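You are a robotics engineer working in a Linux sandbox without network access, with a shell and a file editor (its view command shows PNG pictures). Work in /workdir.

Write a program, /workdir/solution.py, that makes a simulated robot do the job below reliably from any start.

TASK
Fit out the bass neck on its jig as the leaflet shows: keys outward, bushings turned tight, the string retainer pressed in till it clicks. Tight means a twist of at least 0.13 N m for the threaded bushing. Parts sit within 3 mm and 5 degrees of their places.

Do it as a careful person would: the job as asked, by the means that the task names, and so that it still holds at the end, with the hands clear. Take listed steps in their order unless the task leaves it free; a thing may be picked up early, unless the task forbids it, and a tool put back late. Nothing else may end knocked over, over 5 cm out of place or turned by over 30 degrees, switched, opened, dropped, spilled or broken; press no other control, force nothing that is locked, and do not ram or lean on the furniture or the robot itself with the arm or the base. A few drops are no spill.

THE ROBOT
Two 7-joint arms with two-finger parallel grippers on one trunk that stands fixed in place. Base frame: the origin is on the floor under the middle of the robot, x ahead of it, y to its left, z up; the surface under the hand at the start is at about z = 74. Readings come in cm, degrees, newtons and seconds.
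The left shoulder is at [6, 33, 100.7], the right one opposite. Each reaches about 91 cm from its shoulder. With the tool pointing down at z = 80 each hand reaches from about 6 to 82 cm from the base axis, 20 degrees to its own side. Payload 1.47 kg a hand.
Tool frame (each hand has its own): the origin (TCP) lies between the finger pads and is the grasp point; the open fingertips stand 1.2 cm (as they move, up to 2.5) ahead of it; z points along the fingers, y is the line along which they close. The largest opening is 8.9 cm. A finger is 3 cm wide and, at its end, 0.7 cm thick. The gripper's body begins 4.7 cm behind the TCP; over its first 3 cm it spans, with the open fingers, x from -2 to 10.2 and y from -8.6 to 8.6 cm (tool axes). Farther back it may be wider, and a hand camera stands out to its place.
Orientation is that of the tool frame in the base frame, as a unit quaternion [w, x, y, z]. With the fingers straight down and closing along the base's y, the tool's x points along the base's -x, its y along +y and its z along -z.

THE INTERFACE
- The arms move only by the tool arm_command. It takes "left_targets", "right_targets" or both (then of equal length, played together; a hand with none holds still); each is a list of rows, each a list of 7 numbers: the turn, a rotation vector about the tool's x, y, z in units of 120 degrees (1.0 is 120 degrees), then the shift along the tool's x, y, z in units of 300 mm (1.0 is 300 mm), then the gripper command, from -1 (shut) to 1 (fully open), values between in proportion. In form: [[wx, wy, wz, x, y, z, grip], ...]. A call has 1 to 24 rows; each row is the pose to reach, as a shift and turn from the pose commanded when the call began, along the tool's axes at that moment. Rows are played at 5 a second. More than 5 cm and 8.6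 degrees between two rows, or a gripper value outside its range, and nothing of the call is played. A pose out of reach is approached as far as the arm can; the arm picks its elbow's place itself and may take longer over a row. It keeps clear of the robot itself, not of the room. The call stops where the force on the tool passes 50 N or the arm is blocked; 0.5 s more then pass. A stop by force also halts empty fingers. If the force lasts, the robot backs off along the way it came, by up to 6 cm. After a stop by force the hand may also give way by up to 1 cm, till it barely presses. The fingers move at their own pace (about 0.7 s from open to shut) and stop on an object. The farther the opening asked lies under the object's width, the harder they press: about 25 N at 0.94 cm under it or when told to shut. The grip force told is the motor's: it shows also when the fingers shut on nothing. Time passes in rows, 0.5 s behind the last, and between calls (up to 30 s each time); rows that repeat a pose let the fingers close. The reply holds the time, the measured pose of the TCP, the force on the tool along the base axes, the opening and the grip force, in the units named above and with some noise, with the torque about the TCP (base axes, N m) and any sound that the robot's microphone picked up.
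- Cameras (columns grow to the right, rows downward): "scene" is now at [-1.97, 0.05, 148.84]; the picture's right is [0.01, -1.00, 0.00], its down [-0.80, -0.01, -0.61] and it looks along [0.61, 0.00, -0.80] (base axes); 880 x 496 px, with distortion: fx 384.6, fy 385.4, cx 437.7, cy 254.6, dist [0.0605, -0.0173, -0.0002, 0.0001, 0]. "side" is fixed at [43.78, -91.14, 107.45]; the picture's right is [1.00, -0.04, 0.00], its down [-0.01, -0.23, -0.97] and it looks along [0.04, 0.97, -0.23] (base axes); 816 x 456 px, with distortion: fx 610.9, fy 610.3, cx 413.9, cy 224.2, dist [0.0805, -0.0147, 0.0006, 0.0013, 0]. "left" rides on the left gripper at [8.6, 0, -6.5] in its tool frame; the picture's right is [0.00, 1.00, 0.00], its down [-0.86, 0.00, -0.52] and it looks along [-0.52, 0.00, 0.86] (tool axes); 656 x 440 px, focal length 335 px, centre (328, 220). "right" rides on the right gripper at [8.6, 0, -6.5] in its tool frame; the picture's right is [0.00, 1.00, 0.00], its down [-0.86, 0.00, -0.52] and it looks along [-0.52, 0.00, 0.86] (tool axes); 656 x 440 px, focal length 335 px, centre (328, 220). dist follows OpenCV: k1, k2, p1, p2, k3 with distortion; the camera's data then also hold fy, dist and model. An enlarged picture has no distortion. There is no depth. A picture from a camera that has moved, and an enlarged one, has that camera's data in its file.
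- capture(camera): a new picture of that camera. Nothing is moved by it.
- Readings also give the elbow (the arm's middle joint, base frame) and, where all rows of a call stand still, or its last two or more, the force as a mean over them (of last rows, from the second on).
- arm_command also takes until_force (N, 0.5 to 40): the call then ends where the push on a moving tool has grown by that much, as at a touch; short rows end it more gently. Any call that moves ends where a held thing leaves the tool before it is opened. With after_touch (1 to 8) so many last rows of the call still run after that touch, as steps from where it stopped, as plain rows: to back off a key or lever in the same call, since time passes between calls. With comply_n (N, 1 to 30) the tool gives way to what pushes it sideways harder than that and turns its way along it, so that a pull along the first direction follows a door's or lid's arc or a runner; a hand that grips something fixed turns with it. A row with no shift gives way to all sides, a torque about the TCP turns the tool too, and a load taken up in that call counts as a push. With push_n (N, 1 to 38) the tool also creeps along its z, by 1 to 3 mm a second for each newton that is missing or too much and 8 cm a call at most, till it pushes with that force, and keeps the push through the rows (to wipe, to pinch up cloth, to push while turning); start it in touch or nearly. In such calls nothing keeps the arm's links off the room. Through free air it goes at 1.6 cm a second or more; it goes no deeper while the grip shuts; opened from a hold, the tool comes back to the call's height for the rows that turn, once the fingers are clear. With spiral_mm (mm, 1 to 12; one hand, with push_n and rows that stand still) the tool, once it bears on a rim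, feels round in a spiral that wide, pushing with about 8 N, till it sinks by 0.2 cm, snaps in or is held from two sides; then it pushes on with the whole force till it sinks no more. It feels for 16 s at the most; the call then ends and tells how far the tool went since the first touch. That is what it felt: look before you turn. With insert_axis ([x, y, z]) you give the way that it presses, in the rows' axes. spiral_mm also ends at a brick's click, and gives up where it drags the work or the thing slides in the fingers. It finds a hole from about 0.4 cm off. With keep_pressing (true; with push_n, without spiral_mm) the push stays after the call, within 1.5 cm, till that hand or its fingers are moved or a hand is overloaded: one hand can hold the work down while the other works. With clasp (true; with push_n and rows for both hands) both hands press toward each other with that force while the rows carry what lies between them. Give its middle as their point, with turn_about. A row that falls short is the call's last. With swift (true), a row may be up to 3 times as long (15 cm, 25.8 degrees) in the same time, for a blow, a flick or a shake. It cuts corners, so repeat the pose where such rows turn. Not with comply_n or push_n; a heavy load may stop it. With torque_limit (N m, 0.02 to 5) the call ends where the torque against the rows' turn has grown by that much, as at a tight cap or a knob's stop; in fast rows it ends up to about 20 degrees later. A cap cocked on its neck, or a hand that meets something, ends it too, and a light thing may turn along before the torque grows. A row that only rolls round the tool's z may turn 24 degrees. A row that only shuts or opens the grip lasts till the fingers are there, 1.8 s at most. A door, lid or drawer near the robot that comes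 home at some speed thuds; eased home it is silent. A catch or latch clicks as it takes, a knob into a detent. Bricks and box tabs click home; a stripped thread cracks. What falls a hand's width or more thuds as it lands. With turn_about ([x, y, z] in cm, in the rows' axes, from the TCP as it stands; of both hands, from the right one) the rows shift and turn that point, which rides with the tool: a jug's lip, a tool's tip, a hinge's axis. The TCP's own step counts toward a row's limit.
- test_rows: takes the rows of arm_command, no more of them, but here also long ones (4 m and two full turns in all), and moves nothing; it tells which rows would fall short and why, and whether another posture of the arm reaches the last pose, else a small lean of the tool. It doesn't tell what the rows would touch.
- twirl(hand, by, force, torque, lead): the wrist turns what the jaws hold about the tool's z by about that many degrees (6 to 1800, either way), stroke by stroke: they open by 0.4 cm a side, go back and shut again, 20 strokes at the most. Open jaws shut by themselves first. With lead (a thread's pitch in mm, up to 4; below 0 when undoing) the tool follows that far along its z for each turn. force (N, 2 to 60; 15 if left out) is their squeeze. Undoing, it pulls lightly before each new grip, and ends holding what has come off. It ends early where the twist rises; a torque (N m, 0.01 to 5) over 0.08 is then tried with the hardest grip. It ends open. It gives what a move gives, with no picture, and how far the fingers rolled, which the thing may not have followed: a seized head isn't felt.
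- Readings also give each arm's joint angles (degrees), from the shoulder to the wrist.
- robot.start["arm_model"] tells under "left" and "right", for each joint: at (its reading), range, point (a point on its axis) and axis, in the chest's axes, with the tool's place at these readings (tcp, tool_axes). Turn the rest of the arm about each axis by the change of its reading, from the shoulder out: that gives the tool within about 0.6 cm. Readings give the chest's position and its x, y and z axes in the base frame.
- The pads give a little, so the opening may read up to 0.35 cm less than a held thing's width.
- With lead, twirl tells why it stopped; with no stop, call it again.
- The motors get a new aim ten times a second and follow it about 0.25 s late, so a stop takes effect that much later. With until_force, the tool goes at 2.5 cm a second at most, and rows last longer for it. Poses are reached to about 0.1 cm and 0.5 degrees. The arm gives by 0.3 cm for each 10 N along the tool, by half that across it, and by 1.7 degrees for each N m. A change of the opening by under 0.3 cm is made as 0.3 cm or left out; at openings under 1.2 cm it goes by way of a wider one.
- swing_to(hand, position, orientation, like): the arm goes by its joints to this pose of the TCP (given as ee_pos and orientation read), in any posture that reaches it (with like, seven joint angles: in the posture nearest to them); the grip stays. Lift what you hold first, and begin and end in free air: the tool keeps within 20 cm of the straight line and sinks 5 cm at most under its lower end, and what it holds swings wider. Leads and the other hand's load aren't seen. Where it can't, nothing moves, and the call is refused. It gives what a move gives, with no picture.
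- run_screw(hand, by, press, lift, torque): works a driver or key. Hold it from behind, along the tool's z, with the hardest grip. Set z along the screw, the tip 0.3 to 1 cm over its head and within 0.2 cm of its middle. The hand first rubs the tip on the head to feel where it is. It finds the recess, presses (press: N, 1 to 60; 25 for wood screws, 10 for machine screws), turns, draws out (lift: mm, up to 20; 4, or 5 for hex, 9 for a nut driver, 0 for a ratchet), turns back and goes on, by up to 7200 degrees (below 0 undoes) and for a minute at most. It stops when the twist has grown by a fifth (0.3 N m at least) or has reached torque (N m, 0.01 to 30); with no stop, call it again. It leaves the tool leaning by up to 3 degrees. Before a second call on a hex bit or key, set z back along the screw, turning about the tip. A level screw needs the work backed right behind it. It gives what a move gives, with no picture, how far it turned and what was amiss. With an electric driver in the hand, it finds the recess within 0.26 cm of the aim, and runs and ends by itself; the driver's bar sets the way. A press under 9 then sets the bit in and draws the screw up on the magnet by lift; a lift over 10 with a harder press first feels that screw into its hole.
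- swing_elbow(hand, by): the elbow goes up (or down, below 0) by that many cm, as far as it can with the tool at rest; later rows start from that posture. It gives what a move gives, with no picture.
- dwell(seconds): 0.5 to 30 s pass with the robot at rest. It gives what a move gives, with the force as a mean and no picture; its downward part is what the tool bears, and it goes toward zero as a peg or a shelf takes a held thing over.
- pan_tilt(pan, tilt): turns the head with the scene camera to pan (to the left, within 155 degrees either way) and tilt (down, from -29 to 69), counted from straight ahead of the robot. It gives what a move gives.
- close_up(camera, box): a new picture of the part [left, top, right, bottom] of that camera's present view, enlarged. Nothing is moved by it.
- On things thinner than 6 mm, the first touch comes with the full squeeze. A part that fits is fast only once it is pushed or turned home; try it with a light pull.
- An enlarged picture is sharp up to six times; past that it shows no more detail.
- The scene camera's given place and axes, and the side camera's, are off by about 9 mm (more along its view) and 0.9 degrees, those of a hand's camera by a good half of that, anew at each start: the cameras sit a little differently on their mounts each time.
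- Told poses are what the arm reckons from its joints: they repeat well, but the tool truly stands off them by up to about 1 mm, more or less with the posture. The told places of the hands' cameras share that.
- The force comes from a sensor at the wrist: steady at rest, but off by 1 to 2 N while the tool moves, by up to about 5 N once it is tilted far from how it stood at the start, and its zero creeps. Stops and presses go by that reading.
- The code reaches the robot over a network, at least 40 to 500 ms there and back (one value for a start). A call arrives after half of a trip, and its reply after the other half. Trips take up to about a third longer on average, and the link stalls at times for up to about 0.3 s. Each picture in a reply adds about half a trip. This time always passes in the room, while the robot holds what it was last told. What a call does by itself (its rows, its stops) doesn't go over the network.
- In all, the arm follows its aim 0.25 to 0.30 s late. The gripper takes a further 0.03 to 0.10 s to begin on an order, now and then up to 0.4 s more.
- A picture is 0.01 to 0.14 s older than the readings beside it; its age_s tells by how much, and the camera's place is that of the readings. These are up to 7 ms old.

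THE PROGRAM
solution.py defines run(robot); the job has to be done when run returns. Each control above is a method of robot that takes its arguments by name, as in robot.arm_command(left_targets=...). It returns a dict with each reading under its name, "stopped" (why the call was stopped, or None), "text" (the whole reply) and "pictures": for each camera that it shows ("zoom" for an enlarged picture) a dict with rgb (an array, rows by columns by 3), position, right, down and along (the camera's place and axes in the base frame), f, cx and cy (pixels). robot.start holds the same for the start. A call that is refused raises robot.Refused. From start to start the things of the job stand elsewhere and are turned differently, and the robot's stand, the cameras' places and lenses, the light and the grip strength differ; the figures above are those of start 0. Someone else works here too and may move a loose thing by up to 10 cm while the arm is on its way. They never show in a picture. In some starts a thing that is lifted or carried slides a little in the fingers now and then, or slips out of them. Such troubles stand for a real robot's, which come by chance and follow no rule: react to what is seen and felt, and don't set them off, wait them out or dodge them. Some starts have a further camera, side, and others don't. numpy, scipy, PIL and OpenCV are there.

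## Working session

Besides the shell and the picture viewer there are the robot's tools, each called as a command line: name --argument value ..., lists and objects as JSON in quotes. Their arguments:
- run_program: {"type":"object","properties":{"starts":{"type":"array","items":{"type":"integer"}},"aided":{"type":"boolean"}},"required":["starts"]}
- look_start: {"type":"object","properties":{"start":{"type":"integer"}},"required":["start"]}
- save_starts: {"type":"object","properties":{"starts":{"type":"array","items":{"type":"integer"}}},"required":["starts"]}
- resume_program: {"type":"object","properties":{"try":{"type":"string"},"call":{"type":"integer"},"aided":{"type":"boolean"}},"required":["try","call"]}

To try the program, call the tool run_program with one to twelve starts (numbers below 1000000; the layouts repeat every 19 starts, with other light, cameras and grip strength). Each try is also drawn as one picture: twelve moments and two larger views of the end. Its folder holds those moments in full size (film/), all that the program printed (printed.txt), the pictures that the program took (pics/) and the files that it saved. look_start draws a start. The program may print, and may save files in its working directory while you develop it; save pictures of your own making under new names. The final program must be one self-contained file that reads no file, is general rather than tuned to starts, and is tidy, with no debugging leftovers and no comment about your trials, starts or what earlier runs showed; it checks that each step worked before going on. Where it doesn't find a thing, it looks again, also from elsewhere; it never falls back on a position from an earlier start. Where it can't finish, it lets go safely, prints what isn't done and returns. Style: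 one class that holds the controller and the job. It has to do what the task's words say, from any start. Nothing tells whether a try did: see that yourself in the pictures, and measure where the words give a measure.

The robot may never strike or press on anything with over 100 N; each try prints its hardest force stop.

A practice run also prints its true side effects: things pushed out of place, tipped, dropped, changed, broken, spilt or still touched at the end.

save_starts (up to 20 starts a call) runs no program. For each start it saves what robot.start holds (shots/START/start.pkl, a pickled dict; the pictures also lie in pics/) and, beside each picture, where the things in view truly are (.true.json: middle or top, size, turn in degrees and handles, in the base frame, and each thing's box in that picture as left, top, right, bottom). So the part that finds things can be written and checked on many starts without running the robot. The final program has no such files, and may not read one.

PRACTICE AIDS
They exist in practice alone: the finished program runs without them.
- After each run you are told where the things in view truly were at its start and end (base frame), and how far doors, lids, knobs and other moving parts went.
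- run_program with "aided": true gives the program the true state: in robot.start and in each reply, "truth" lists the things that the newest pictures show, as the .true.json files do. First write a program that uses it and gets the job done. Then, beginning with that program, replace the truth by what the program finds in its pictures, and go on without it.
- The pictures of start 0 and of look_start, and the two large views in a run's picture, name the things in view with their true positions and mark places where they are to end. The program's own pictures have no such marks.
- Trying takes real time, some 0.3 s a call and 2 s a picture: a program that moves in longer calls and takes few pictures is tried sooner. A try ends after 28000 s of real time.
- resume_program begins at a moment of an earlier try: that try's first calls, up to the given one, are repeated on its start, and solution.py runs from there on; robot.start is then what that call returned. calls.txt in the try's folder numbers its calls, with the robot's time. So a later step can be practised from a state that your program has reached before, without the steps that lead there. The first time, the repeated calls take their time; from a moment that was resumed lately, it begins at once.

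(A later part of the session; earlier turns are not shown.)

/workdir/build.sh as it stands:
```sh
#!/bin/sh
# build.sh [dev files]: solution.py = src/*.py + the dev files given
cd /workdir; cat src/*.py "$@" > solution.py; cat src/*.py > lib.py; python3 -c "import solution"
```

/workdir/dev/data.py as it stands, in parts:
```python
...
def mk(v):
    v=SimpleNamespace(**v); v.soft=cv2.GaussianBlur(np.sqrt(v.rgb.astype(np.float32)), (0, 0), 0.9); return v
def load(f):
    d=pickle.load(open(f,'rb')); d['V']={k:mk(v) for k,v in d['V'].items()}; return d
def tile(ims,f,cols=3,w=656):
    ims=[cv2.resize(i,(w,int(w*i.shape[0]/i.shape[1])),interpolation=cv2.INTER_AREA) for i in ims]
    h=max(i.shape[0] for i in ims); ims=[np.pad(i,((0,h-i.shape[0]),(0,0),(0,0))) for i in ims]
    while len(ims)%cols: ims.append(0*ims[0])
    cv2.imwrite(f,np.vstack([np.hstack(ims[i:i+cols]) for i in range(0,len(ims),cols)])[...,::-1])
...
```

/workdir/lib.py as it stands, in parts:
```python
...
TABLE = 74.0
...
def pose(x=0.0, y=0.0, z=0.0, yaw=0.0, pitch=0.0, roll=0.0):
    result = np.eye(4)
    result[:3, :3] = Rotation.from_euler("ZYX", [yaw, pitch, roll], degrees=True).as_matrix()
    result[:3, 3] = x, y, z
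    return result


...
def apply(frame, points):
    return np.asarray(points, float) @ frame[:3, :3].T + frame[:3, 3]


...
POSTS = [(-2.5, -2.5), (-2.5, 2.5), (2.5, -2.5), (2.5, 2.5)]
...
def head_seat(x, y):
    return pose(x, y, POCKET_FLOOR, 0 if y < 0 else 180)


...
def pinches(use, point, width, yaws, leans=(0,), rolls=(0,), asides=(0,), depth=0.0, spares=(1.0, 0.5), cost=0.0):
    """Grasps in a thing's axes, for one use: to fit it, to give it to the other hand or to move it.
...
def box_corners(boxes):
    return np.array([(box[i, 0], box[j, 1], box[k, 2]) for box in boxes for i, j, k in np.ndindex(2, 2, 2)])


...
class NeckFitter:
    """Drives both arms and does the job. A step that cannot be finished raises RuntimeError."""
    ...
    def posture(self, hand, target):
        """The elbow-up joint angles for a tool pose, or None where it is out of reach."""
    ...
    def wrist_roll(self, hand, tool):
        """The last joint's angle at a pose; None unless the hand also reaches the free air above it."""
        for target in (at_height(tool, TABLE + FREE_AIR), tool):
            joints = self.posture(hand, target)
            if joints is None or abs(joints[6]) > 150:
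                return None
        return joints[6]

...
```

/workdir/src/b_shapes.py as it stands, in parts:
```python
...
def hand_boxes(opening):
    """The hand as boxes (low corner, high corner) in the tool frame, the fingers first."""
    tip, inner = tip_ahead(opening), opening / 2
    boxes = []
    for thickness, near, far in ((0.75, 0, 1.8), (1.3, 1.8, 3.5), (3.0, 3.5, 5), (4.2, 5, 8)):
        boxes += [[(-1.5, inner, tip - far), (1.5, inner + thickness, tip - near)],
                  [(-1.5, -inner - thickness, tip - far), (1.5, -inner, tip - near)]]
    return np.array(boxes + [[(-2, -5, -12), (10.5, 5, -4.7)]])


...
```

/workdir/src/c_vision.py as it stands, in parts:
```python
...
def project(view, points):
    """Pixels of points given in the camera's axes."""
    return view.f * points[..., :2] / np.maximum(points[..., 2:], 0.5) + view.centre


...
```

run_program --starts '[11,12,13,14,15,16,17,18]'

```text
start 11: the program ran to its end; ended at 1337 s after 385 calls; force stops 0; side effects: none; picture: runs/017_start11/film.png
truly, at the start (base frame, cm): machine head middle [66.1, 29.6, 76.4], turned 31.0 degrees; machine head middle [57.0, 35.6, 76.4], turned 161.0 degrees; machine head middle [49.1, 33.0, 76.4], turned -70.0 degrees; machine head middle [51.4, 8.2, 76.4], turned 134.0 degrees; bass neck middle [78.3, -4.2, 75.0], turned 83.0 degrees; bone nut middle [43.4, 17.5, 74.6], turned -69.0 degrees; threaded bushing middle [54.1, -11.2, 74.8], turned 115.0 degrees; threaded bushing middle [42.7, -28.1, 74.8], turned 12.0 degrees; threaded bushing middle [68.2, 1.1, 74.8], turned 85.0 degrees; threaded bushing middle [66.4, -31.8, 74.8], turned -163.0 degrees; string retainer middle [43.1, -8.0, 74.8], turned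 133.0 degrees; bushing board middle [48.3, -22.5, 74.9], turned -90.0 degrees; burnt valve middle [50.8, 54.0, 79.2], turned -90.0 degrees; scrap tray middle [65.3, 50.5, 75.5], turned -90.0 degrees; valve holder middle [50.8, 54.0, 74.9], turned -90.0 degrees; power lead middle [52.5, -46.2, 74.2]
truly, at the end (base frame, cm): machine head middle [65.9, 18.5, 77.6], turned 90.0 degrees; machine head middle [65.9, 13.5, 77.6], turned 89.0 degrees; machine head middle [56.7, 18.5, 77.6], turned -90.0 degrees; machine head middle [56.7, 13.5, 77.6], turned -91.0 degrees; bass neck middle [61.4, -2.3, 77.6], turned -90.0 degrees; bone nut middle [61.4, 8.8, 78.7], turned -90.0 degrees; threaded bushing middle [63.8, 18.5, 78.0], turned 133.0 degrees; threaded bushing middle [58.8, 13.5, 78.0], turned 73.0 degrees; threaded bushing middle [58.8, 18.5, 78.0], turned 72.0 degrees; threaded bushing middle [63.8, 13.5, 78.0], turned -107.0 degrees; string retainer middle [61.3, 11.1, 78.1], turned -180.0 degrees; burnt valve middle [50.8, 54.0, 79.2], turned -90.0 degrees; valve holder middle [50.8, 54.0, 74.9], turned -90.0 degrees; power lead middle [52.5, -46.2, 74.2]; patch lead middle [52.3, -54.8, 74.3]; power lead middle [52.5, -63.4, 74.2]
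real 968s head 4: the head has moved|The neck is fitted out.

start 12: the program ran to its end; ended at 1220 s after 409 calls; force stops 0; side effects: none; picture: runs/017_start12/film.png
truly, at the start (base frame, cm): machine head middle [56.9, 29.8, 76.4], turned -84.0 degrees; machine head middle [48.6, 11.1, 76.4], turned 119.0 degrees; machine head middle [65.7, 23.5, 76.4], turned -103.0 degrees; machine head middle [47.6, -4.9, 76.4], turned 123.0 degrees; bass neck middle [78.5, 3.2, 75.0], turned -93.0 degrees; bone nut middle [50.9, 3.1, 74.6], turned 159.0 degrees; threaded bushing middle [55.0, -2.2, 74.8], turned 163.0 degrees; threaded bushing middle [43.5, -31.2, 74.8], turned 1.0 degrees; threaded bushing middle [67.4, -22.6, 74.8], turned -138.0 degrees; threaded bushing middle [67.9, -10.1, 74.8], turned 153.0 degrees; string retainer middle [55.7, -19.2, 74.8], turned 11.0 degrees; bushing board middle [48.3, -22.5, 74.9], turned -90.0 degrees; power lead middle [52.5, -46.2, 74.2]; power plug middle [63.7, -44.1, 74.5], turned 90.0 degrees; power plug middle [63.7, -48.3, 74.5], turned 90.0 degrees; patch lead middle [52.3, -54.7, 74.3]
truly, at the end (base frame, cm): machine head middle [56.7, 18.5, 77.6], turned -91.0 degrees; machine head middle [56.7, 13.6, 77.6], turned -91.0 degrees; machine head middle [65.9, 18.5, 77.6], turned 89.0 degrees; machine head middle [65.9, 13.5, 77.6], turned 89.0 degrees; bass neck middle [61.4, -2.2, 77.6], turned -90.0 degrees; bone nut middle [61.3, 8.8, 78.7], turned 90.0 degrees; threaded bushing middle [58.8, 18.5, 78.0], turned 133.0 degrees; threaded bushing middle [63.8, 13.5, 78.0], turned 74.0 degrees; threaded bushing middle [58.8, 13.5, 78.0], turned -108.0 degrees; threaded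 bushing middle [63.8, 18.5, 78.0], turned -168.0 degrees; string retainer middle [61.3, 11.1, 78.1], turned -156.0 degrees; burnt valve middle [50.8, 54.0, 79.2], turned -90.0 degrees; valve holder middle [50.8, 54.0, 74.9], turned -90.0 degrees; power lead middle [52.5, -46.2, 74.2]; patch lead middle [52.3, -54.7, 74.3]; power lead middle [52.5, -63.4, 74.2]
real 973s The neck is fitted out.

start 13: the program ran to its end; ended at 1138 s after 325 calls; force stops 0; side effects: none; picture: runs/017_start13/film.png
truly, at the start (base frame, cm): machine head middle [52.5, 47.1, 76.4], turned -61.0 degrees; machine head middle [47.5, 21.4, 76.4], turned -115.0 degrees; machine head middle [54.1, 3.8, 76.4], turned -88.0 degrees; machine head middle [72.5, -4.0, 76.4], turned 175.0 degrees; bass neck middle [74.3, 26.0, 75.0], turned -93.0 degrees; bone nut middle [60.2, 38.2, 74.6], turned 61.0 degrees; threaded bushing middle [43.8, -19.2, 74.8], turned 93.0 degrees; threaded bushing middle [54.1, -15.5, 74.8], turned 158.0 degrees; threaded bushing middle [47.5, 13.0, 74.8], turned 14.0 degrees; threaded bushing middle [64.8, -19.6, 74.8], turned -168.0 degrees; string retainer middle [55.0, -22.7, 74.8], turned -106.0 degrees; bushing board middle [48.3, -12.5, 74.9], turned -90.0 degrees; power lead middle [52.5, -36.2, 74.2]; power plug middle [63.7, -34.1, 74.5], turned 90.0 degrees; patch lead middle [52.3, -44.7, 74.3]; power plug middle [63.7, -38.3, 74.5], turned 90.0 degrees
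truly, at the end (base frame, cm): machine head middle [65.9, 28.5, 77.6], turned 89.0 degrees; machine head middle [56.7, 28.5, 77.6], turned -91.0 degrees; machine head middle [56.7, 23.6, 77.6], turned -91.0 degrees; machine head middle [65.9, 23.5, 77.6], turned 89.0 degrees; bass neck middle [61.4, 7.8, 77.6], turned -90.0 degrees; bone nut middle [61.4, 18.8, 78.7], turned 90.0 degrees; threaded bushing middle [63.8, 23.5, 78.0], turned 133.0 degrees; threaded bushing middle [63.8, 28.5, 78.0], turned -169.0 degrees; threaded bushing middle [58.8, 28.5, 78.0], turned 13.0 degrees; threaded bushing middle [58.8, 23.5, 78.0], turned -107.0 degrees; string retainer middle [61.3, 21.1, 78.1], turned 133.0 degrees; patch lead middle [52.3, -44.7, 74.3]; burnt valve middle [50.8, 64.0, 79.2], turned -90.0 degrees; power lead middle [52.5, -53.4, 74.2]; power lead middle [52.5, -36.2, 74.2]; valve holder middle [50.8, 64.0, 74.9], turned -90.0 degrees
real 877s The neck is fitted out.

start 14: the program ran to its end; ended at 1167 s after 375 calls; force stops 0; side effects: none; picture: runs/017_start14/film.png
truly, at the start (base frame, cm): machine head middle [58.3, 37.5, 76.4], turned 147.0 degrees; machine head middle [49.9, -6.2, 76.4], turned -158.0 degrees; machine head middle [48.6, 24.3, 76.4], turned -74.0 degrees; machine head middle [67.4, 32.0, 76.4], turned 143.0 degrees; bass neck middle [76.1, -2.8, 75.0], turned -83.0 degrees; bone nut middle [53.0, -26.0, 74.6], turned 177.0 degrees; threaded bushing middle [57.9, -34.5, 74.8], turned 21.0 degrees; threaded bushing middle [43.7, -17.0, 74.8], turned 20.0 degrees; threaded bushing middle [54.6, 5.5, 74.8], turned 169.0 degrees; threaded bushing middle [41.5, -25.3, 74.8], turned -155.0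 degrees; string retainer middle [52.8, 9.3, 74.8], turned -13.0 degrees; bushing board middle [48.3, -22.5, 74.9], turned -90.0 degrees; burnt valve middle [50.8, 54.0, 79.2], turned -90.0 degrees; valve holder middle [50.8, 54.0, 74.9], turned -90.0 degrees; scrap tray middle [65.3, 50.5, 75.5], turned -90.0 degrees; power lead middle [52.5, -46.2, 74.2]
truly, at the end (base frame, cm): machine head middle [65.9, 13.5, 77.6], turned 89.0 degrees; machine head middle [56.7, 13.5, 77.6], turned -91.0 degrees; machine head middle [56.7, 18.5, 77.6], turned -91.0 degrees; machine head middle [65.9, 18.4, 77.6], turned 89.0 degrees; bass neck middle [61.4, -2.3, 77.6], turned -90.0 degrees; bone nut middle [61.3, 8.8, 78.7], turned -90.0 degrees; threaded bushing middle [63.8, 13.5, 78.0], turned 74.0 degrees; threaded bushing middle [63.8, 18.5, 78.0], turned 13.0 degrees; threaded bushing middle [58.8, 18.5, 78.0], turned 133.0 degrees; threaded bushing middle [58.8, 13.5, 78.0], turned -106.0 degrees; string retainer middle [61.3, 11.1, 78.1], turned 177.0 degrees; burnt valve middle [50.8, 54.0, 79.2], turned -90.0 degrees; valve holder middle [50.8, 54.0, 74.9], turned -90.0 degrees; power lead middle [52.5, -46.2, 74.2]; patch lead middle [52.3, -54.8, 74.3]; bushing board middle [48.3, -22.5, 74.9], turned -90.0 degrees
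real 891s The neck is fitted out.

start 15: the program ran to its end; ended at 1194 s after 340 calls; force stops 0; side effects: none; picture: runs/017_start15/film.png
truly, at the start (base frame, cm): machine head middle [40.4, 22.5, 76.4], turned 82.0 degrees; machine head middle [37.2, 14.2, 76.4], turned 147.0 degrees; machine head middle [35.7, -1.3, 76.4], turned 108.0 degrees; machine head middle [38.8, 32.7, 76.4], turned 14.0 degrees; bass neck middle [66.1, 2.1, 75.0], turned 103.0 degrees; bone nut middle [43.3, 0.3, 74.6], turned -54.0 degrees; threaded bushing middle [43.7, -23.2, 74.8], turned -125.0 degrees; threaded bushing middle [43.4, -36.6, 74.8], turned 177.0 degrees; threaded bushing middle [40.4, -9.1, 74.8], turned 45.0 degrees; threaded bushing middle [44.3, -13.5, 74.8], turned 132.0 degrees; string retainer middle [45.8, -9.5, 74.8], turned 156.0 degrees; bushing board middle [38.3, -27.5, 74.9], turned -90.0 degrees
truly, at the end (base frame, cm): machine head middle [55.9, 13.5, 77.6], turned 89.0 degrees; machine head middle [46.7, 13.5, 77.6], turned -90.0 degrees; machine head middle [46.7, 8.6, 77.6], turned -91.0 degrees; machine head middle [55.9, 8.5, 77.6], turned 89.0 degrees; bass neck middle [51.4, -7.2, 77.6], turned -90.0 degrees; bone nut middle [51.4, 3.8, 78.7], turned -90.0 degrees; threaded bushing middle [48.8, 8.5, 78.0], turned -106.0 degrees; threaded bushing middle [53.8, 8.5, 78.0], turned -108.0 degrees; threaded bushing middle [48.8, 13.5, 78.0], turned 74.0 degrees; threaded bushing middle [53.8, 13.5, 78.0], turned 132.0 degrees; string retainer middle [51.4, 6.1, 78.1], turned -178.0 degrees; burnt valve middle [40.8, 49.0, 79.2], turned -90.0 degrees; valve holder middle [40.8, 49.0, 74.9], turned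 -90.0 degrees; power lead middle [42.5, -51.2, 74.2]; patch lead middle [42.3, -59.7, 74.3]; bushing board middle [38.3, -27.5, 74.9], turned -90.0 degrees
real 928s head 4: the head is not properly in the fingers|retainer: the retainer is not where it was seen|The neck is fitted out.

start 16: the program ran to its end; ended at 1111 s after 342 calls; force stops 0; side effects: none; picture: runs/017_start16/film.png
truly, at the start (base frame, cm): machine head middle [48.4, 30.3, 76.4], turned -43.0 degrees; machine head middle [47.4, 7.3, 76.4], turned -15.0 degrees; machine head middle [41.2, -4.8, 76.4], turned -12.0 degrees; machine head middle [39.7, 3.1, 76.4], turned 70.0 degrees; bass neck middle [71.3, -3.0, 75.0], turned -94.0 degrees; bone nut middle [62.3, -33.9, 74.6], turned 73.0 degrees; threaded bushing middle [43.3, -12.5, 74.8], turned 116.0 degrees; threaded bushing middle [47.6, -13.1, 74.8], turned 105.0 degrees; threaded bushing middle [48.5, -0.1, 74.8], turned 19.0 degrees; threaded bushing middle [52.1, -40.3, 74.8], turned -109.0 degrees; string retainer middle [49.8, -34.6, 74.8], turned 56.0 degrees; bushing board middle [43.3, -27.5, 74.9], turned -90.0 degrees; power plug middle [58.7, -49.1, 74.5], turned 90.0 degrees; power plug middle [58.7, -53.3, 74.5], turned 90.0 degrees; power lead middle [47.5, -51.2, 74.2]; patch plug middle [59.4, -57.7, 74.6], turned 90.0 degrees
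truly, at the end (base frame, cm): machine head middle [60.9, 8.4, 77.6], turned 89.0 degrees; machine head middle [51.7, 13.5, 77.6], turned -91.0 degrees; machine head middle [51.7, 8.5, 77.6], turned -91.0 degrees; machine head middle [60.9, 13.5, 77.6], turned 90.0 degrees; bass neck middle [56.3, -7.3, 77.6], turned -90.0 degrees; bone nut middle [56.4, 3.8, 78.7], turned 90.0 degrees; threaded bushing middle [53.8, 8.5, 78.0], turned 132.0 degrees; threaded bushing middle [58.8, 13.5, 78.0], turned 134.0 degrees; threaded bushing middle [53.8, 13.5, 78.0], turned 12.0 degrees; threaded bushing middle [58.8, 8.5, 78.0], turned -48.0 degrees; string retainer middle [56.3, 6.1, 78.1], turned -180.0 degrees; burnt valve middle [45.8, 49.0, 79.2], turned -90.0 degrees; valve holder middle [45.8, 49.0, 74.9], turned -90.0 degrees; power lead middle [47.5, -51.2, 74.2]; bushing board middle [43.3, -27.5, 74.9], turned -90.0 degrees; patch lead middle [47.3, -59.8, 74.3]
real 859s The neck is fitted out.

start 17: the program ran to its end; ended at 1513 s after 495 calls; force stops 0; side effects: none; picture: runs/017_start17/film.png
truly, at the start (base frame, cm): machine head middle [38.0, 17.6, 76.4], turned -2.0 degrees; machine head middle [38.0, 33.4, 76.4], turned 74.0 degrees; machine head middle [51.6, 28.1, 76.4], turned 69.0 degrees; machine head middle [36.6, -2.9, 76.4], turned 59.0 degrees; bass neck middle [62.7, 11.3, 75.0], turned -87.0 degrees; bone nut middle [42.0, 11.5, 74.6], turned 15.0 degrees; threaded bushing middle [59.5, -16.8, 74.8], turned 60.0 degrees; threaded bushing middle [45.3, -25.3, 74.8], turned 136.0 degrees; threaded bushing middle [61.7, -28.0, 74.8], turned 135.0 degrees; threaded bushing middle [44.6, 3.4, 74.8],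 turned -99.0 degrees; string retainer middle [32.1, -26.4, 74.8], turned 47.0 degrees; bushing board middle [38.3, -22.5, 74.9], turned -90.0 degrees; power lead middle [42.5, -46.2, 74.2]; power plug middle [53.7, -44.1, 74.5], turned 90.0 degrees; power plug middle [53.7, -48.3, 74.5], turned 90.0 degrees
truly, at the end (base frame, cm): machine head middle [46.7, 18.6, 77.6], turned -91.0 degrees; machine head middle [55.9, 13.5, 77.6], turned 89.0 degrees; machine head middle [55.9, 18.5, 77.6], turned 89.0 degrees; machine head middle [46.7, 13.5, 77.6], turned -91.0 degrees; bass neck middle [51.4, -2.2, 77.6], turned -90.0 degrees; bone nut middle [42.0, 11.5, 74.6], turned 15.0 degrees; threaded bushing middle [53.8, 18.5, 78.0], turned 132.0 degrees; threaded bushing middle [48.8, 13.5, 78.0], turned 133.0 degrees; threaded bushing middle [53.8, 13.5, 78.0], turned -167.0 degrees; threaded bushing middle [48.8, 18.5, 78.0], turned -106.0 degrees; string retainer middle [32.1, -26.4, 74.8], turned 47.0 degrees; burnt valve middle [40.8, 54.0, 79.2], turned -90.0 degrees; power lead middle [42.5, -46.2, 74.2]; valve holder middle [40.8, 54.0, 74.9], turned -90.0 degrees; patch lead middle [42.3, -54.7, 74.3]; power lead middle [42.5, -63.4, 74.2]
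real 1126s t something over the nut|nut: the fingers met something over the nut|nut: the fingers met something over the nut|nut: the fingers met something over the nut|nut: the fingers met something over the nut|nut: the fingers met something over the nut|nut: the fingers met something over the nut|nut: the fingers met something over the nut|nut: the fingers met something over the nut|Not done: nut, retainer

start 18: the program ran to its end; ended at 1129 s after 322 calls; force stops 0; side effects: none; picture: runs/017_start18/film.png
truly, at the start (base frame, cm): machine head middle [32.8, 11.3, 76.4], turned 156.0 degrees; machine head middle [36.5, 29.5, 76.4], turned -155.0 degrees; machine head middle [39.0, 13.3, 76.4], turned -177.0 degrees; machine head middle [38.1, 2.5, 76.4], turned -26.0 degrees; bass neck middle [66.6, -3.0, 75.0], turned -85.0 degrees; bone nut middle [44.2, -8.5, 74.6], turned -18.0 degrees; threaded bushing middle [33.6, -23.9, 74.8], turned 33.0 degrees; threaded bushing middle [47.0, -29.8, 74.8], turned 72.0 degrees; threaded bushing middle [36.1, -7.3, 74.8], turned -69.0 degrees; threaded bushing middle [44.5, -20.8, 74.8], turned 55.0 degrees; string retainer middle [48.8, -34.9, 74.8], turned -120.0 degrees; bushing board middle [38.3, -22.5, 74.9], turned -90.0 degrees; power lead middle [42.5, -46.2, 74.2]; power plug middle [53.7, -44.1, 74.5], turned 90.0 degrees; power plug middle [53.7, -48.3, 74.5], turned 90.0 degrees; patch lead middle [42.3, -54.7, 74.3]
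truly, at the end (base frame, cm): machine head middle [55.9, 13.5, 77.6], turned 89.0 degrees; machine head middle [55.9, 18.5, 77.6], turned 90.0 degrees; machine head middle [46.7, 18.6, 77.6], turned -91.0 degrees; machine head middle [46.7, 13.6, 77.6], turned -91.0 degrees; bass neck middle [51.4, -2.2, 77.6], turned -90.0 degrees; bone nut middle [51.3, 8.8, 78.7], turned 90.0 degrees; threaded bushing middle [48.8, 13.5, 78.0], turned 73.0 degrees; threaded bushing middle [53.8, 13.5, 78.0], turned 133.0 degrees; threaded bushing middle [48.8, 18.5, 78.0], turned -46.0 degrees; threaded bushing middle [53.8, 18.5, 78.0], turned 74.0 degrees; string retainer middle [51.3, 11.1, 78.1], turned -164.0 degrees; burnt valve middle [40.8, 54.0, 79.2], turned -90.0 degrees; power lead middle [42.5, -46.2, 74.2]; valve holder middle [40.8, 54.0, 74.9], turned -90.0 degrees; patch lead middle [42.3, -54.7, 74.3]; power lead middle [42.5, -63.4, 74.2]
real 862s The neck is fitted out.
```

```bash
cd /workdir
./lg 17:17 "fit_nut" 200 | head -40
```

```text
== fit_nut () call 295
 plan nut fit left w 0.6 o 1.3 lean 0 roll 0 to [51.31 8.85 78.08] tilt 0 0.0s
 best inspect nut [298, 300] sup 0.99 ev 42 [41.98 11.64 74. ] yaw 15.3 tilt 0 d [-0.02 0.11 0 0. 0 0.32]
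 plan nut fit left w 0.6 o 1.8 lean 0 roll 0 to [51.31 8.85 78.08] tilt 0 0.0s
 fit take nut [303] sup 0.97 ev 21 [41.93 11.65 74. ] yaw 15.3 tilt 0 d [-0.04 0.03 0 0. 0 -0.07]
#304 1066s move<take l n=3 {'uf': 5} [41.95 11.59 78.08] yaw 105.3 tilt 0.3 w 1.80 F [-0.7, 0.6, 2.8] r2 TOUCH
nut: the fingers met something over the nut
== fit_nut () call 305
== survey () call 305
 things [('board', [38.3, -22.5], 90), ('nut', [42.0, 11.5], 15), ('retainer', [31.8, -26.8], -130)]
 plan nut fit left w 0.6 o 1.3 lean 0 roll 0 to [51.31 8.85 78.08] tilt 0 0.0s
 best inspect nut [319, 321] sup 0.97 ev 41 [41.96 11.62 74. ] yaw 15.3 tilt 0 d [-0.04 0.11 0 0. 0 0.33]
 plan nut fit left w 0.6 o 1.8 lean 0 roll 0 to [51.31 8.85 78.08] tilt 0 0.0s
 fit take nut [324] sup 0.99 ev 22 [42.06 11.49 74. ] yaw 15.3 tilt 0 d [ 0.06 -0.16 0 0. 0 -0.06]
#325 1115s move<take l n=3 {'uf': 5} [42. 11.54 78.07] yaw -74.8 tilt 0.3 w 1.80 F [-1.0, 0.6, 1.9] r2 TOUCH
nut: the fingers met something over the nut
== fit_nut () call 326
== survey () call 326
 things [('board', [38.3, -22.5], 90), ('nut', [42.0, 11.5], 15), ('retainer', [31.8, -26.7], 0)]
 plan nut fit left w 0.6 o 1.3 lean 0 roll 0 to [51.31 8.85 78.08] tilt 0 0.0s
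 best inspect nut [340, 342] sup 0.99 ev 42 [41.96 11.62 74. ] yaw 15.3 tilt 0 d [-0.04 0.1 0 0. 0 0.35]
 plan nut fit left w 0.6 o 1.8 lean 0 roll 0 to [51.31 8.85 78.08] tilt 0 0.0s
 fit take nut [345] sup 0.98 ev 22 [41.94 11.65 74. ] yaw 15.3 tilt 0 d [-0.01 0.03 0 0. 0 -0.07]
#346 1163s move<take l n=3 {'uf': 5} [41.94 11.71 78.08] yaw 105.3 tilt 0.2 w 1.80 F [-0.6, 0.7, 2.2] r2 TOUCH
nut: the fingers met something over the nut
== fit_nut () call 347
== survey () call 347
 things [('board', [38.2, -22.5], 90), ('nut', [42.0, 11.5], 15), ('retainer', [31.7, -26.8], 0)]
 plan nut fit left w 0.6 o 1.3 lean 0 roll 0 to [51.31 8.85 78.08] tilt 0 0.0s
 best inspect nut [361, 363] sup 0.99 ev 42 [41.97 11.62 74. ] yaw 15.3 tilt 0 d [-0.03 0.1 0 0. 0 0.29]
 plan nut fit left w 0.6 o 1.8 lean 0 roll 0 to [51.31 8.85 78.08] tilt 0 0.0s
 fit take nut [366] sup 1.00 ev 23 [42.07 11.5 74. ] yaw 15.3 tilt 0 d [ 0.07 -0.14 0 0. 0 -0.02]
#367 1213s move<take l n=2 {'uf': 5} [41.96 11.53 78.08] yaw -74.8 tilt 0.0 w 1.80 F [-0.2, 0.5, 0.8] r1 TOUCH
nut: the fingers met something over the nut
== fit_nut () call 368
== survey () call 368
 things [('board', [38.3, -22.5], 90), ('nut', [42.0, 11.7], 15), ('retainer', [31.8, -26.7], 0)]
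 plan nut fit left w 0.6 o 1.3 lean 0 roll 0 to [51.31 8.85 78.08] tilt 0 0.0s
 best inspect nut [382, 384] sup 0.99 ev 42 [41.98 11.63 74. ] yaw 15.3 tilt 0 d [-0.05 -0.01 0 0. 0 0.32]
 plan nut fit left w 0.6 o 1.8 lean 0 roll 0 to [51.31 8.85 78.08] tilt 0 0.0s
```

```bash
cd /workdir/dev && cat > t_fing.py <<'EOF'
from data import *
ims=[]
for R,n,w in (('017_start17',303,1.8),('017_start17',324,1.8),('016_start10',251,1.8),('016_start10',269,2.31)):
    v=mk(pickle.load(open('../runs/%s/v%03d.pkl'%(R,n),'rb')))
    im=(255*(v.rgb/255.)**0.5).astype(np.uint8)
    for pl in v.fingers[:4]:
        hi=-pl[:3,3]; lo=pl[3:,3]
        C=box_corners([np.array([lo,hi])]); P=project(v,apply(inv(v.camera)@v.tool,C))
        for i in range(8):
            for j in range(i):
                if bin(i^j).count('1')==1: cv2.line(im,tuple(P[i].astype(int).tolist()),tuple(P[j].astype(int).tolist()),(255,0,0),1)
    ims.append(im)
tile(ims,'/tmp/a.png',2,760)
EOF
python3 t_fing.py
```

```text
(no output)
```

View /tmp/a.png

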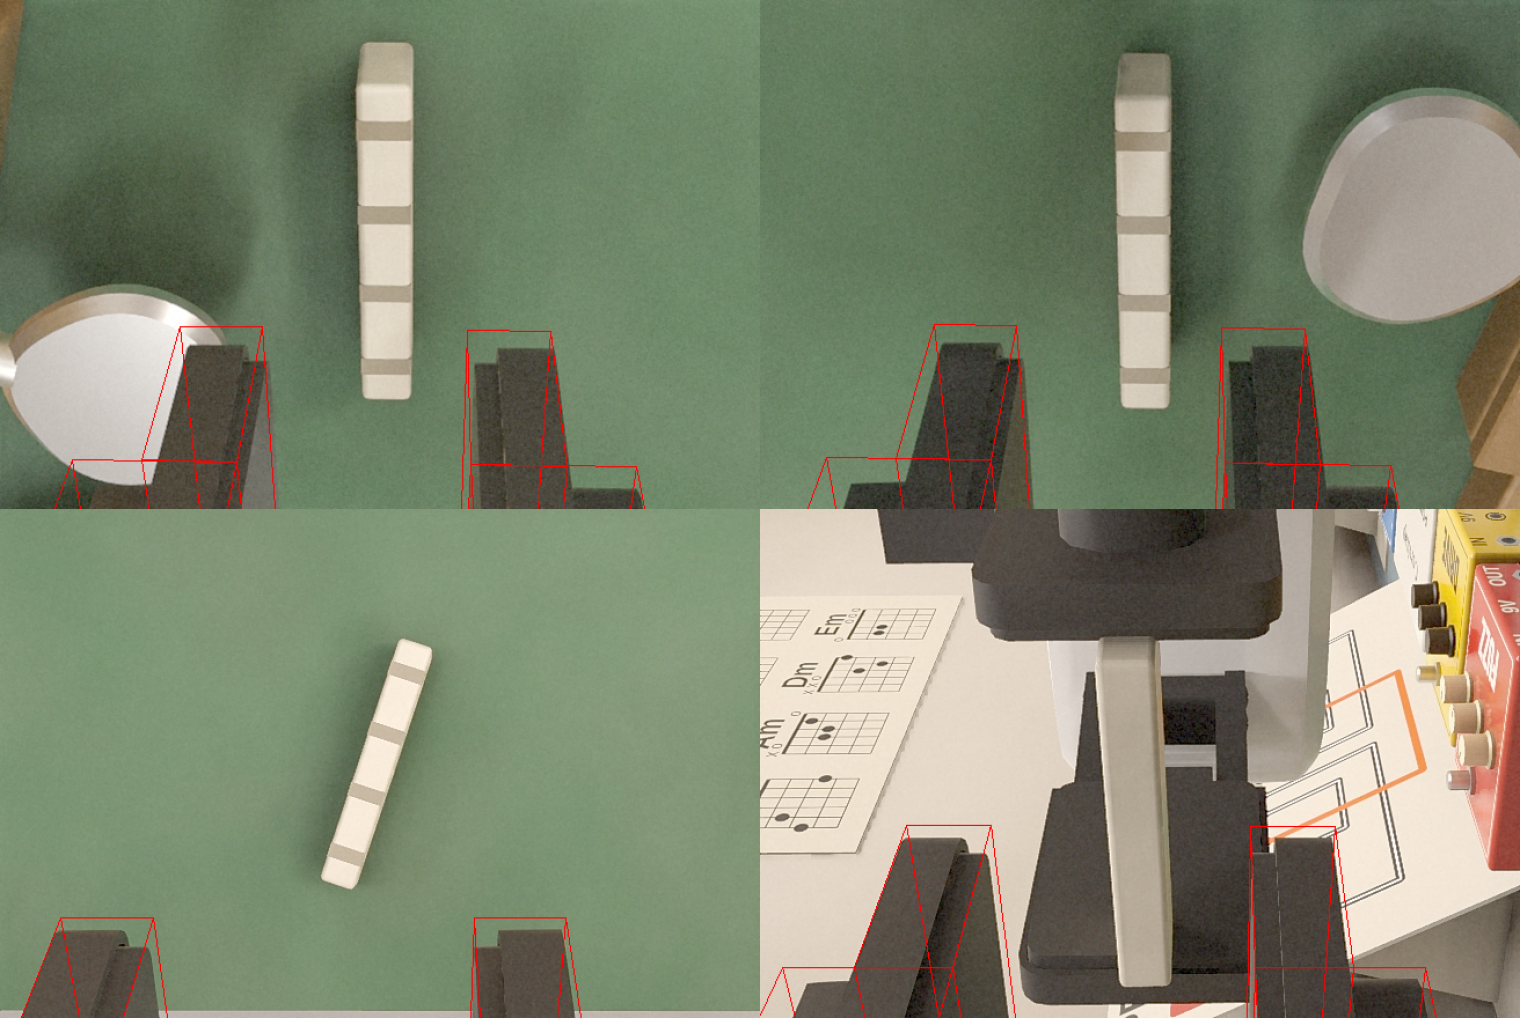

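```bash
cd /workdir/dev && cat > t_fing.py <<'EOF'
from data import *
ims=[]
for R,n in (('016_start10',267),('016_start2',290),('016_start10',356),('016_start8',420)):
    v=mk(pickle.load(open('../runs/%s/v%03d.pkl'%(R,n),'rb')))
    ims.append((255*(v.rgb/255.)**0.45).astype(np.uint8))
tile(ims,'/tmp/a.png',2,700)
EOF
python3 t_fing.py; ls ../runs/017_start17/film | head -30
```

```text
00_0s.png
01_27s.png
02_82s.png
03_110s.png
04_175s.png
05_219s.png
06_303s.png
07_472s.png
08_769s.png
09_1051s.png
10_1373s.png
11_1513s.png
```

View /tmp/a.png

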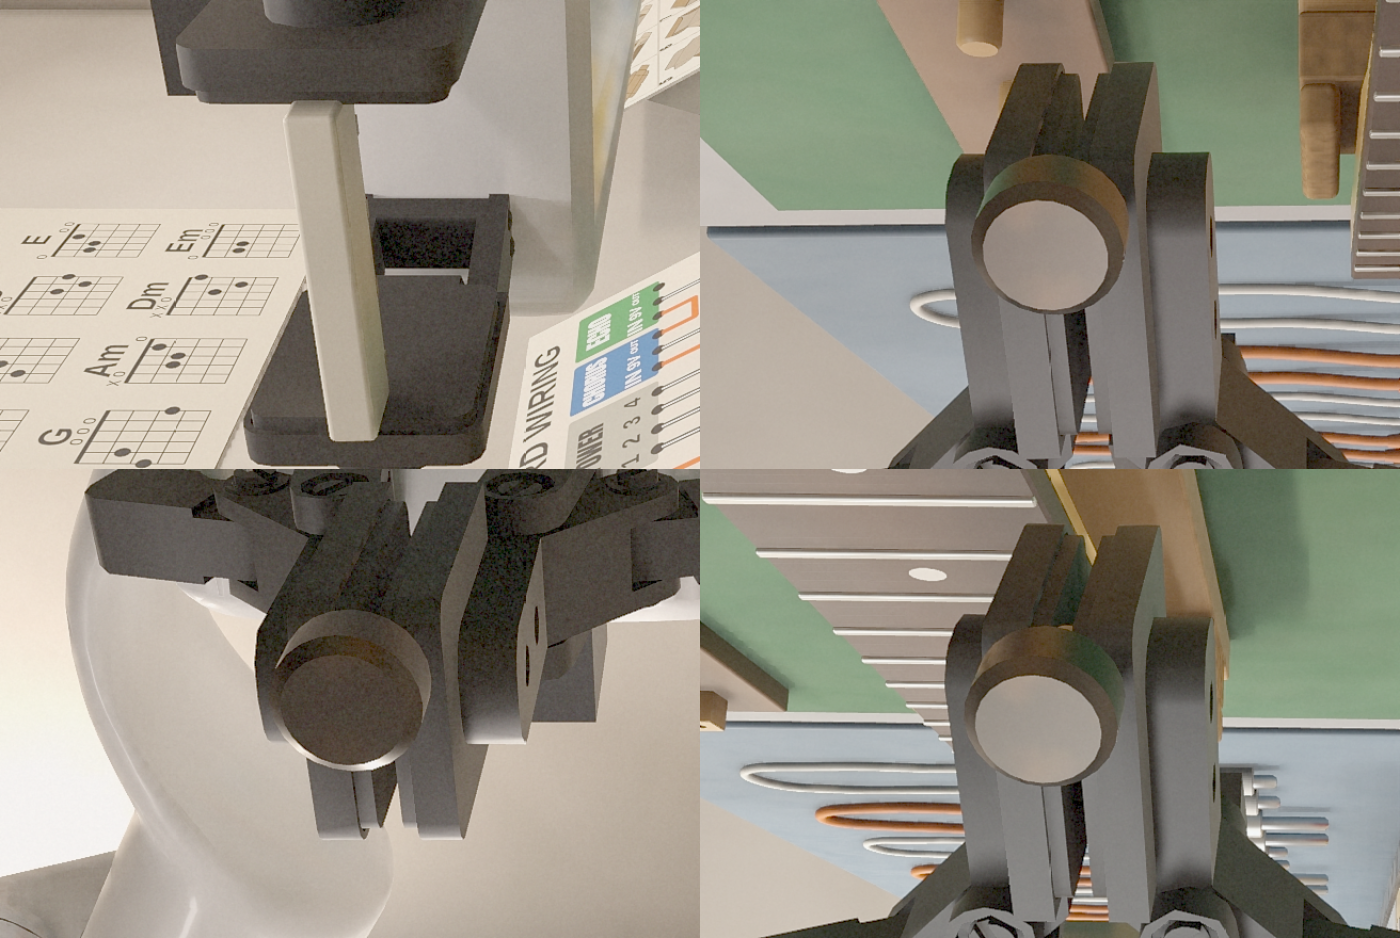

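```bash
cd /workdir && python3 - <<'EOF'
def sub(path, a, b, n=1):
    s = open(path).read()
    assert s.count(a) >= 1, (path, a)
    assert n == 0 or s.count(a) == n, (path, a, s.count(a))
    open(path, 'w').write(s.replace(a, b))
sub('src/b_shapes.py', '''    for thickness, near, far in ((0.75, 0, 1.8), (1.3, 1.8, 3.5), (3.0, 3.5, 5), (4.2, 5, 8)):
        boxes += [[(-1.5, inner, tip - far), (1.5, inner + thickness, tip - near)],
                  [(-1.5, -inner - thickness, tip - far), (1.5, -inner, tip - near)]]
''', '''    for half, thickness, near, far in ((1.5, 0.75, 0, 3.5), (0.9, 1.4, 0.75, 3.5), (1.5, 3, 3.5, 5), (1.5, 4.2, 5, 8)):
        boxes += [[(-half, inner, tip - far), (half, inner + thickness, tip - near)],
                  [(-half, -inner - thickness, tip - far), (half, -inner, tip - near)]]
''')
EOF
./build.sh dev/log.py
python3 - <<'EOF'
import json,glob
for f in glob.glob('/workdir/shots/7/pics/*scene*.true.json'):
    d=json.load(open(f)); T=d if isinstance(d,list) else d.get('things',d)
    for t in T: print(t['name'],t.get('centre'),t.get('yaw'),t.get('size'))
EOF
for s in 11 12 14; do grep "plan neck" runs/017_start$s/log.txt | tail -1; grep -A3 "fit take neck" runs/017_start$s/log.txt | cut -c1-220; grep -A1 SLID runs/017_start$s/log.txt | head -3 | cut -c1-100; done
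```

```text
machine head [60.1, 20.3, 76.4] 16.0 [3.0, 6.6, 4.8]
machine head [53.3, 2.7, 76.4] -1.0 [3.0, 6.6, 4.8]
machine head [61.5, -3.1, 76.4] 159.0 [3.0, 6.6, 4.8]
machine head [60.8, 7.0, 76.4] -75.0 [3.0, 6.6, 4.8]
bass neck [86.3, -5.7, 75.0] -82.0 [49.5, 8.8, 2.1]
bone nut [64.4, -22.6, 74.6] 70.0 [0.6, 4.4, 1.2]
threaded bushing [62.1, 13.3, 74.8] 74.0 [1.9, 2.0, 1.6]
threaded bushing [53.0, -26.2, 74.8] 142.0 [1.9, 2.0, 1.6]
threaded bushing [63.6, -9.6, 74.8] 151.0 [1.9, 2.0, 1.6]
threaded bushing [59.8, -15.6, 75.6] 73.0 [1.9, 2.0, 1.6]
string retainer [55.8, -6.5, 74.8] -100.0 [1.6, 1.6, 2.0]
bushing board [58.5, -22.7, 74.9] -90.0 [21.0, 4.0, 1.8]
burnt valve [60.8, 54.0, 79.2] -90.0 [3.2, 3.2, 9.1]
   plan neck fit right w 4.8 o 6.8 lean 16 roll -6 to [61.29 15.99 76.6 ] tilt 0 1.7s
   fit take neck [133] sup 0.97 ev 214 [ 76.08 -22.46  74.  ] yaw 83.4 tilt 0 d [-0.1   0.06  0.    0.    0.    0.03]
#134 311s move<take arm_c r n=2 {'until_force': 5} [77.56 -7.33 76.98] yaw 81.6 tilt 16.3 w 6.80 F [0.1, -0.3, 0.1] q [17, 69, 0, 46, 14, 54, 108] M [0.04, 0.03, 0.02] 
#135 313s grip<take arm_c r n=2  [77.6  -7.36 77.05] yaw 81.6 tilt 16.3 w 4.76 F [0.2, -0.3, -0.3] q [17, 69, 0, 46, 14, 55, 107] M [0.02, 0.0, -0.01] 
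#136 315s move<take arm_c r n=3  [77.55 -7.42 78.15] yaw 81.6 tilt 16.0 w 4.76 F [0.1, -0.6, -3.7] q [17, 67, -1, 46, 14, 56, 108] M [-0.04, 0.04, 0.02] 
   SLID [-0.1   0.22  0.15] [ 0.02 -0.21  0.44]
#138 320s move<carry arm_c r n=14  [55.87 -3.44 86.2 ] yaw 81.5 tilt 16.0 w 4.76 F [0.3, -0.9, -4.1]
--
   plan neck fit left w 4.8 o 6.8 lean 40 roll -5 to [61.14 16.03 76.6 ] tilt 0 0.6s
   fit take neck [117] sup 1.00 ev 116 [79.33 21.52 74.  ] yaw -92.9 tilt 0 d [-0.04  0.01  0.    0.    0.   -0.23]
#118 222s move<take arm_c l n=2 {'until_force': 5} [78.25  5.71 77.01] yaw 91.0 tilt 40.4 w 6.85 F [-0.4, 0.0, -0.1] q [10, 76, 3, 38, 42, 60, -100] M [-0.03, -0.05, 0.04] 
#119 223s grip<take arm_c l n=2  [78.24  5.73 77.08] yaw 90.9 tilt 40.4 w 4.80 F [-1.0, -0.1, -0.6] q [10, 76, 3, 37, 42, 61, -99] M [-0.1, -0.04, 0.12] 
#120 226s move<take arm_c l n=3  [78.31  5.66 78.36] yaw 91.1 tilt 40.1 w 4.80 F [-0.3, -0.2, -3.4] q [10, 75, 3, 38, 41, 61, -99] M [0.11, -0.02, 0.03] 
   SLID [0.08 0.62 0.03] [ 1.44 -0.13 -1.43]
#122 229s move<carry arm_c l n=12  [60.96  0.26 86.21] yaw 91.9 tilt 40.2 w 4.80 F [-0.4, -0.3, -3.2
--
   plan neck fit left w 4.8 o 6.8 lean 40 roll 0 to [61.28 16.04 76.6 ] tilt 0 0.6s
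   fit take neck [112] sup 0.68 ev 38 [73.71 15.23 74.  ] yaw -82.7 tilt 0 d [ 0.06 -0.05  0.    0.    0.    0.27]
#113 209s move<take arm_c l n=3 {'until_force': 5} [75.72 -0.49 76.9 ] yaw 97.1 tilt 40.2 w 6.80 F [0.5, -0.2, 0.5] q [16, 70, 4, 48, 43, 52, -91] M [0.09, 0.07, -0.05] 
#114 210s grip<take arm_c l n=2  [75.74 -0.51 76.9 ] yaw 97.1 tilt 40.1 w 4.81 F [0.4, 1.5, 0.4] q [16, 70, 4, 48, 43, 52, -91] M [0.06, 0.04, -0.04] 
#115 212s move<take arm_c l n=6  [76.46  0.74 78.07] yaw 97.1 tilt 40.0 w 4.81 F [0.5, -0.4, -3.2] q [15, 70, 4, 47, 42, 54, -90] M [0.17, 0.1, -0.05] 
   SLID [-0.13  0.2  -0.07] [ 0.51 -0.24  0.02]
#117 216s move<carry arm_c l n=11  [61.3  -0.   86.02] yaw 89.5 tilt 40.2 w 4.81 F [0.2, -0.3, -3.0]
--
```

look_start --start 7

```text
time: 0.0
left_ee_pos: [40.57, 22.24, 102.7]
left_orientation: [-0.001, 0.0, 1.0, 0.0]
left_contact_force: [0.0, 0.0, 0.0]
left_wrist_torque: [0.0, 0.0, 0.0]
left_width: 8.87
left_gripper_force: 0.0
left_joint angles: [37.4, -23.7, -16.9, 129.1, -7.0, 73.9, -156.2]
left_elbow: [1.18, 38.59, 129.51]
right_ee_pos: [37.33, -11.79, 109.06]
right_orientation: [0.0, -0.001, 1.0, 0.0]
right_contact_force: [0.0, 0.0, 0.0]
right_wrist_torque: [0.0, 0.0, 0.0]
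right_width: 8.87
right_gripper_force: 0.0
right_joint angles: [60.4, -21.0, -21.3, 115.9, -7.5, 83.7, -138.8]
right_elbow: [4.7, -39.11, 129.78]
chest position: [0.0, -0.01, 100.7]
chest axes: [[1.0, 0.0004, 0.0], [-0.0004, 1.0, 0.0], [0.0, 0.0, 1.0]]
head pan, tilt: [3.2, 48.0]
pictures: runs/018_start7/pics/000_scene.png, runs/018_start7/pics/000_right.png, runs/018_start7/pics/000_left.png, runs/018_start7/pics/000_side.png
```

View /workdir/runs/018_start7/pics/000_scene.png

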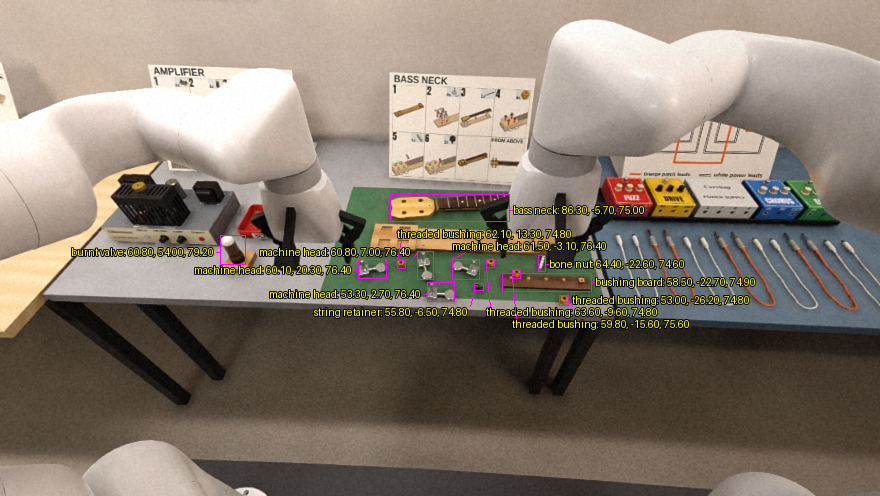

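View /workdir/runs/018_start7/pics/000_side.png

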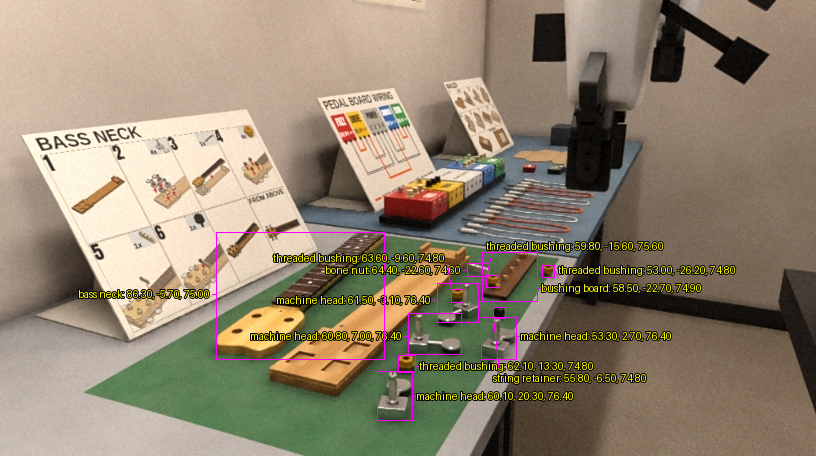

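```bash
cd /workdir/dev && cat > fake.py <<'EOF'
from data import *
def fitter(n=7, jig=(71.3,16)):
    r=SimpleNamespace(start=pickle.load(open('/workdir/shots/%d/start.pkl'%n,'rb')))
    f=NeckFitter(r); J=pose(*jig,TABLE,-90); f.jig={'left':J,'right':J}
    f.things=[SimpleNamespace(kind='jig',pose=J,fixed=True)]
    return f
def add_heads(f):
    f.things+=[SimpleNamespace(kind='head',pose=f.jig['left']@head_seat(*p),fixed=True) for p in POSTS]
EOF
cat > t_reach.py <<'EOF'
from fake import *
import lib
f=fitter()
print(f.robot.start['arm_model']['right']['range'])
def ok(hand,T,lim):
    return f.wrist_roll(hand,T) is not None
for yaw in (-82,-90,-96):
  for y in (-5,-9):
    out=[]
    for roll in (0,6,12,16):
        best=(0,)
        for turn in (0,180):
          for lean in (15,30,40,50,60):
            for sr in (1,-1):
              for sl in (1,-1):
                g=pinches('fit',(0,0,.25),4.8,[turn],[lean*sl],[roll*sr])[0]
                x=max(best[0],74)
                while f.posture('right',pose(x+.25,y,TABLE,yaw)@g.hold) is not None: x+=.25; best=(x,turn,lean*sl,roll*sr)
        out.append(best)
    print(yaw,y,out,flush=True)
EOF
python3 t_reach.py
```

```text
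[[-175.0, 175.0], [-116.0, 118.0], [-175.0, 175.0], [-3.0, 181.0], [-175.0, 175.0], [-95.0, 178.0], [-175.0, 175.0]]
-82 -5 [(74.5, 0, 30, 0), (77.25, 0, 30, -6), (79.75, 0, 30, -12), (81.5, 0, 30, -16)]
-82 -9 [(75.25, 0, 30, 0), (78.0, 0, 30, -6), (80.5, 0, 15, -12), (82.25, 0, 30, -16)]
-90 -5 [(76.75, 0, 40, 0), (79.5, 0, 50, -6), (81.75, 0, 40, -12), (83.25, 0, 40, -16)]
-90 -9 [(77.25, 0, 40, 0), (80.0, 0, 40, -6), (82.5, 0, 40, -12), (84.0, 0, 40, -16)]
-96 -5 [(78.75, 0, 50, 0), (81.25, 0, 50, -6), (83.5, 0, 50, -12), (85.0, 0, 50, -16)]
-96 -9 [(79.25, 0, 50, 0), (81.75, 0, 50, -6), (84.0, 0, 40, -12), (85.5, 0, 50, -16)]
```

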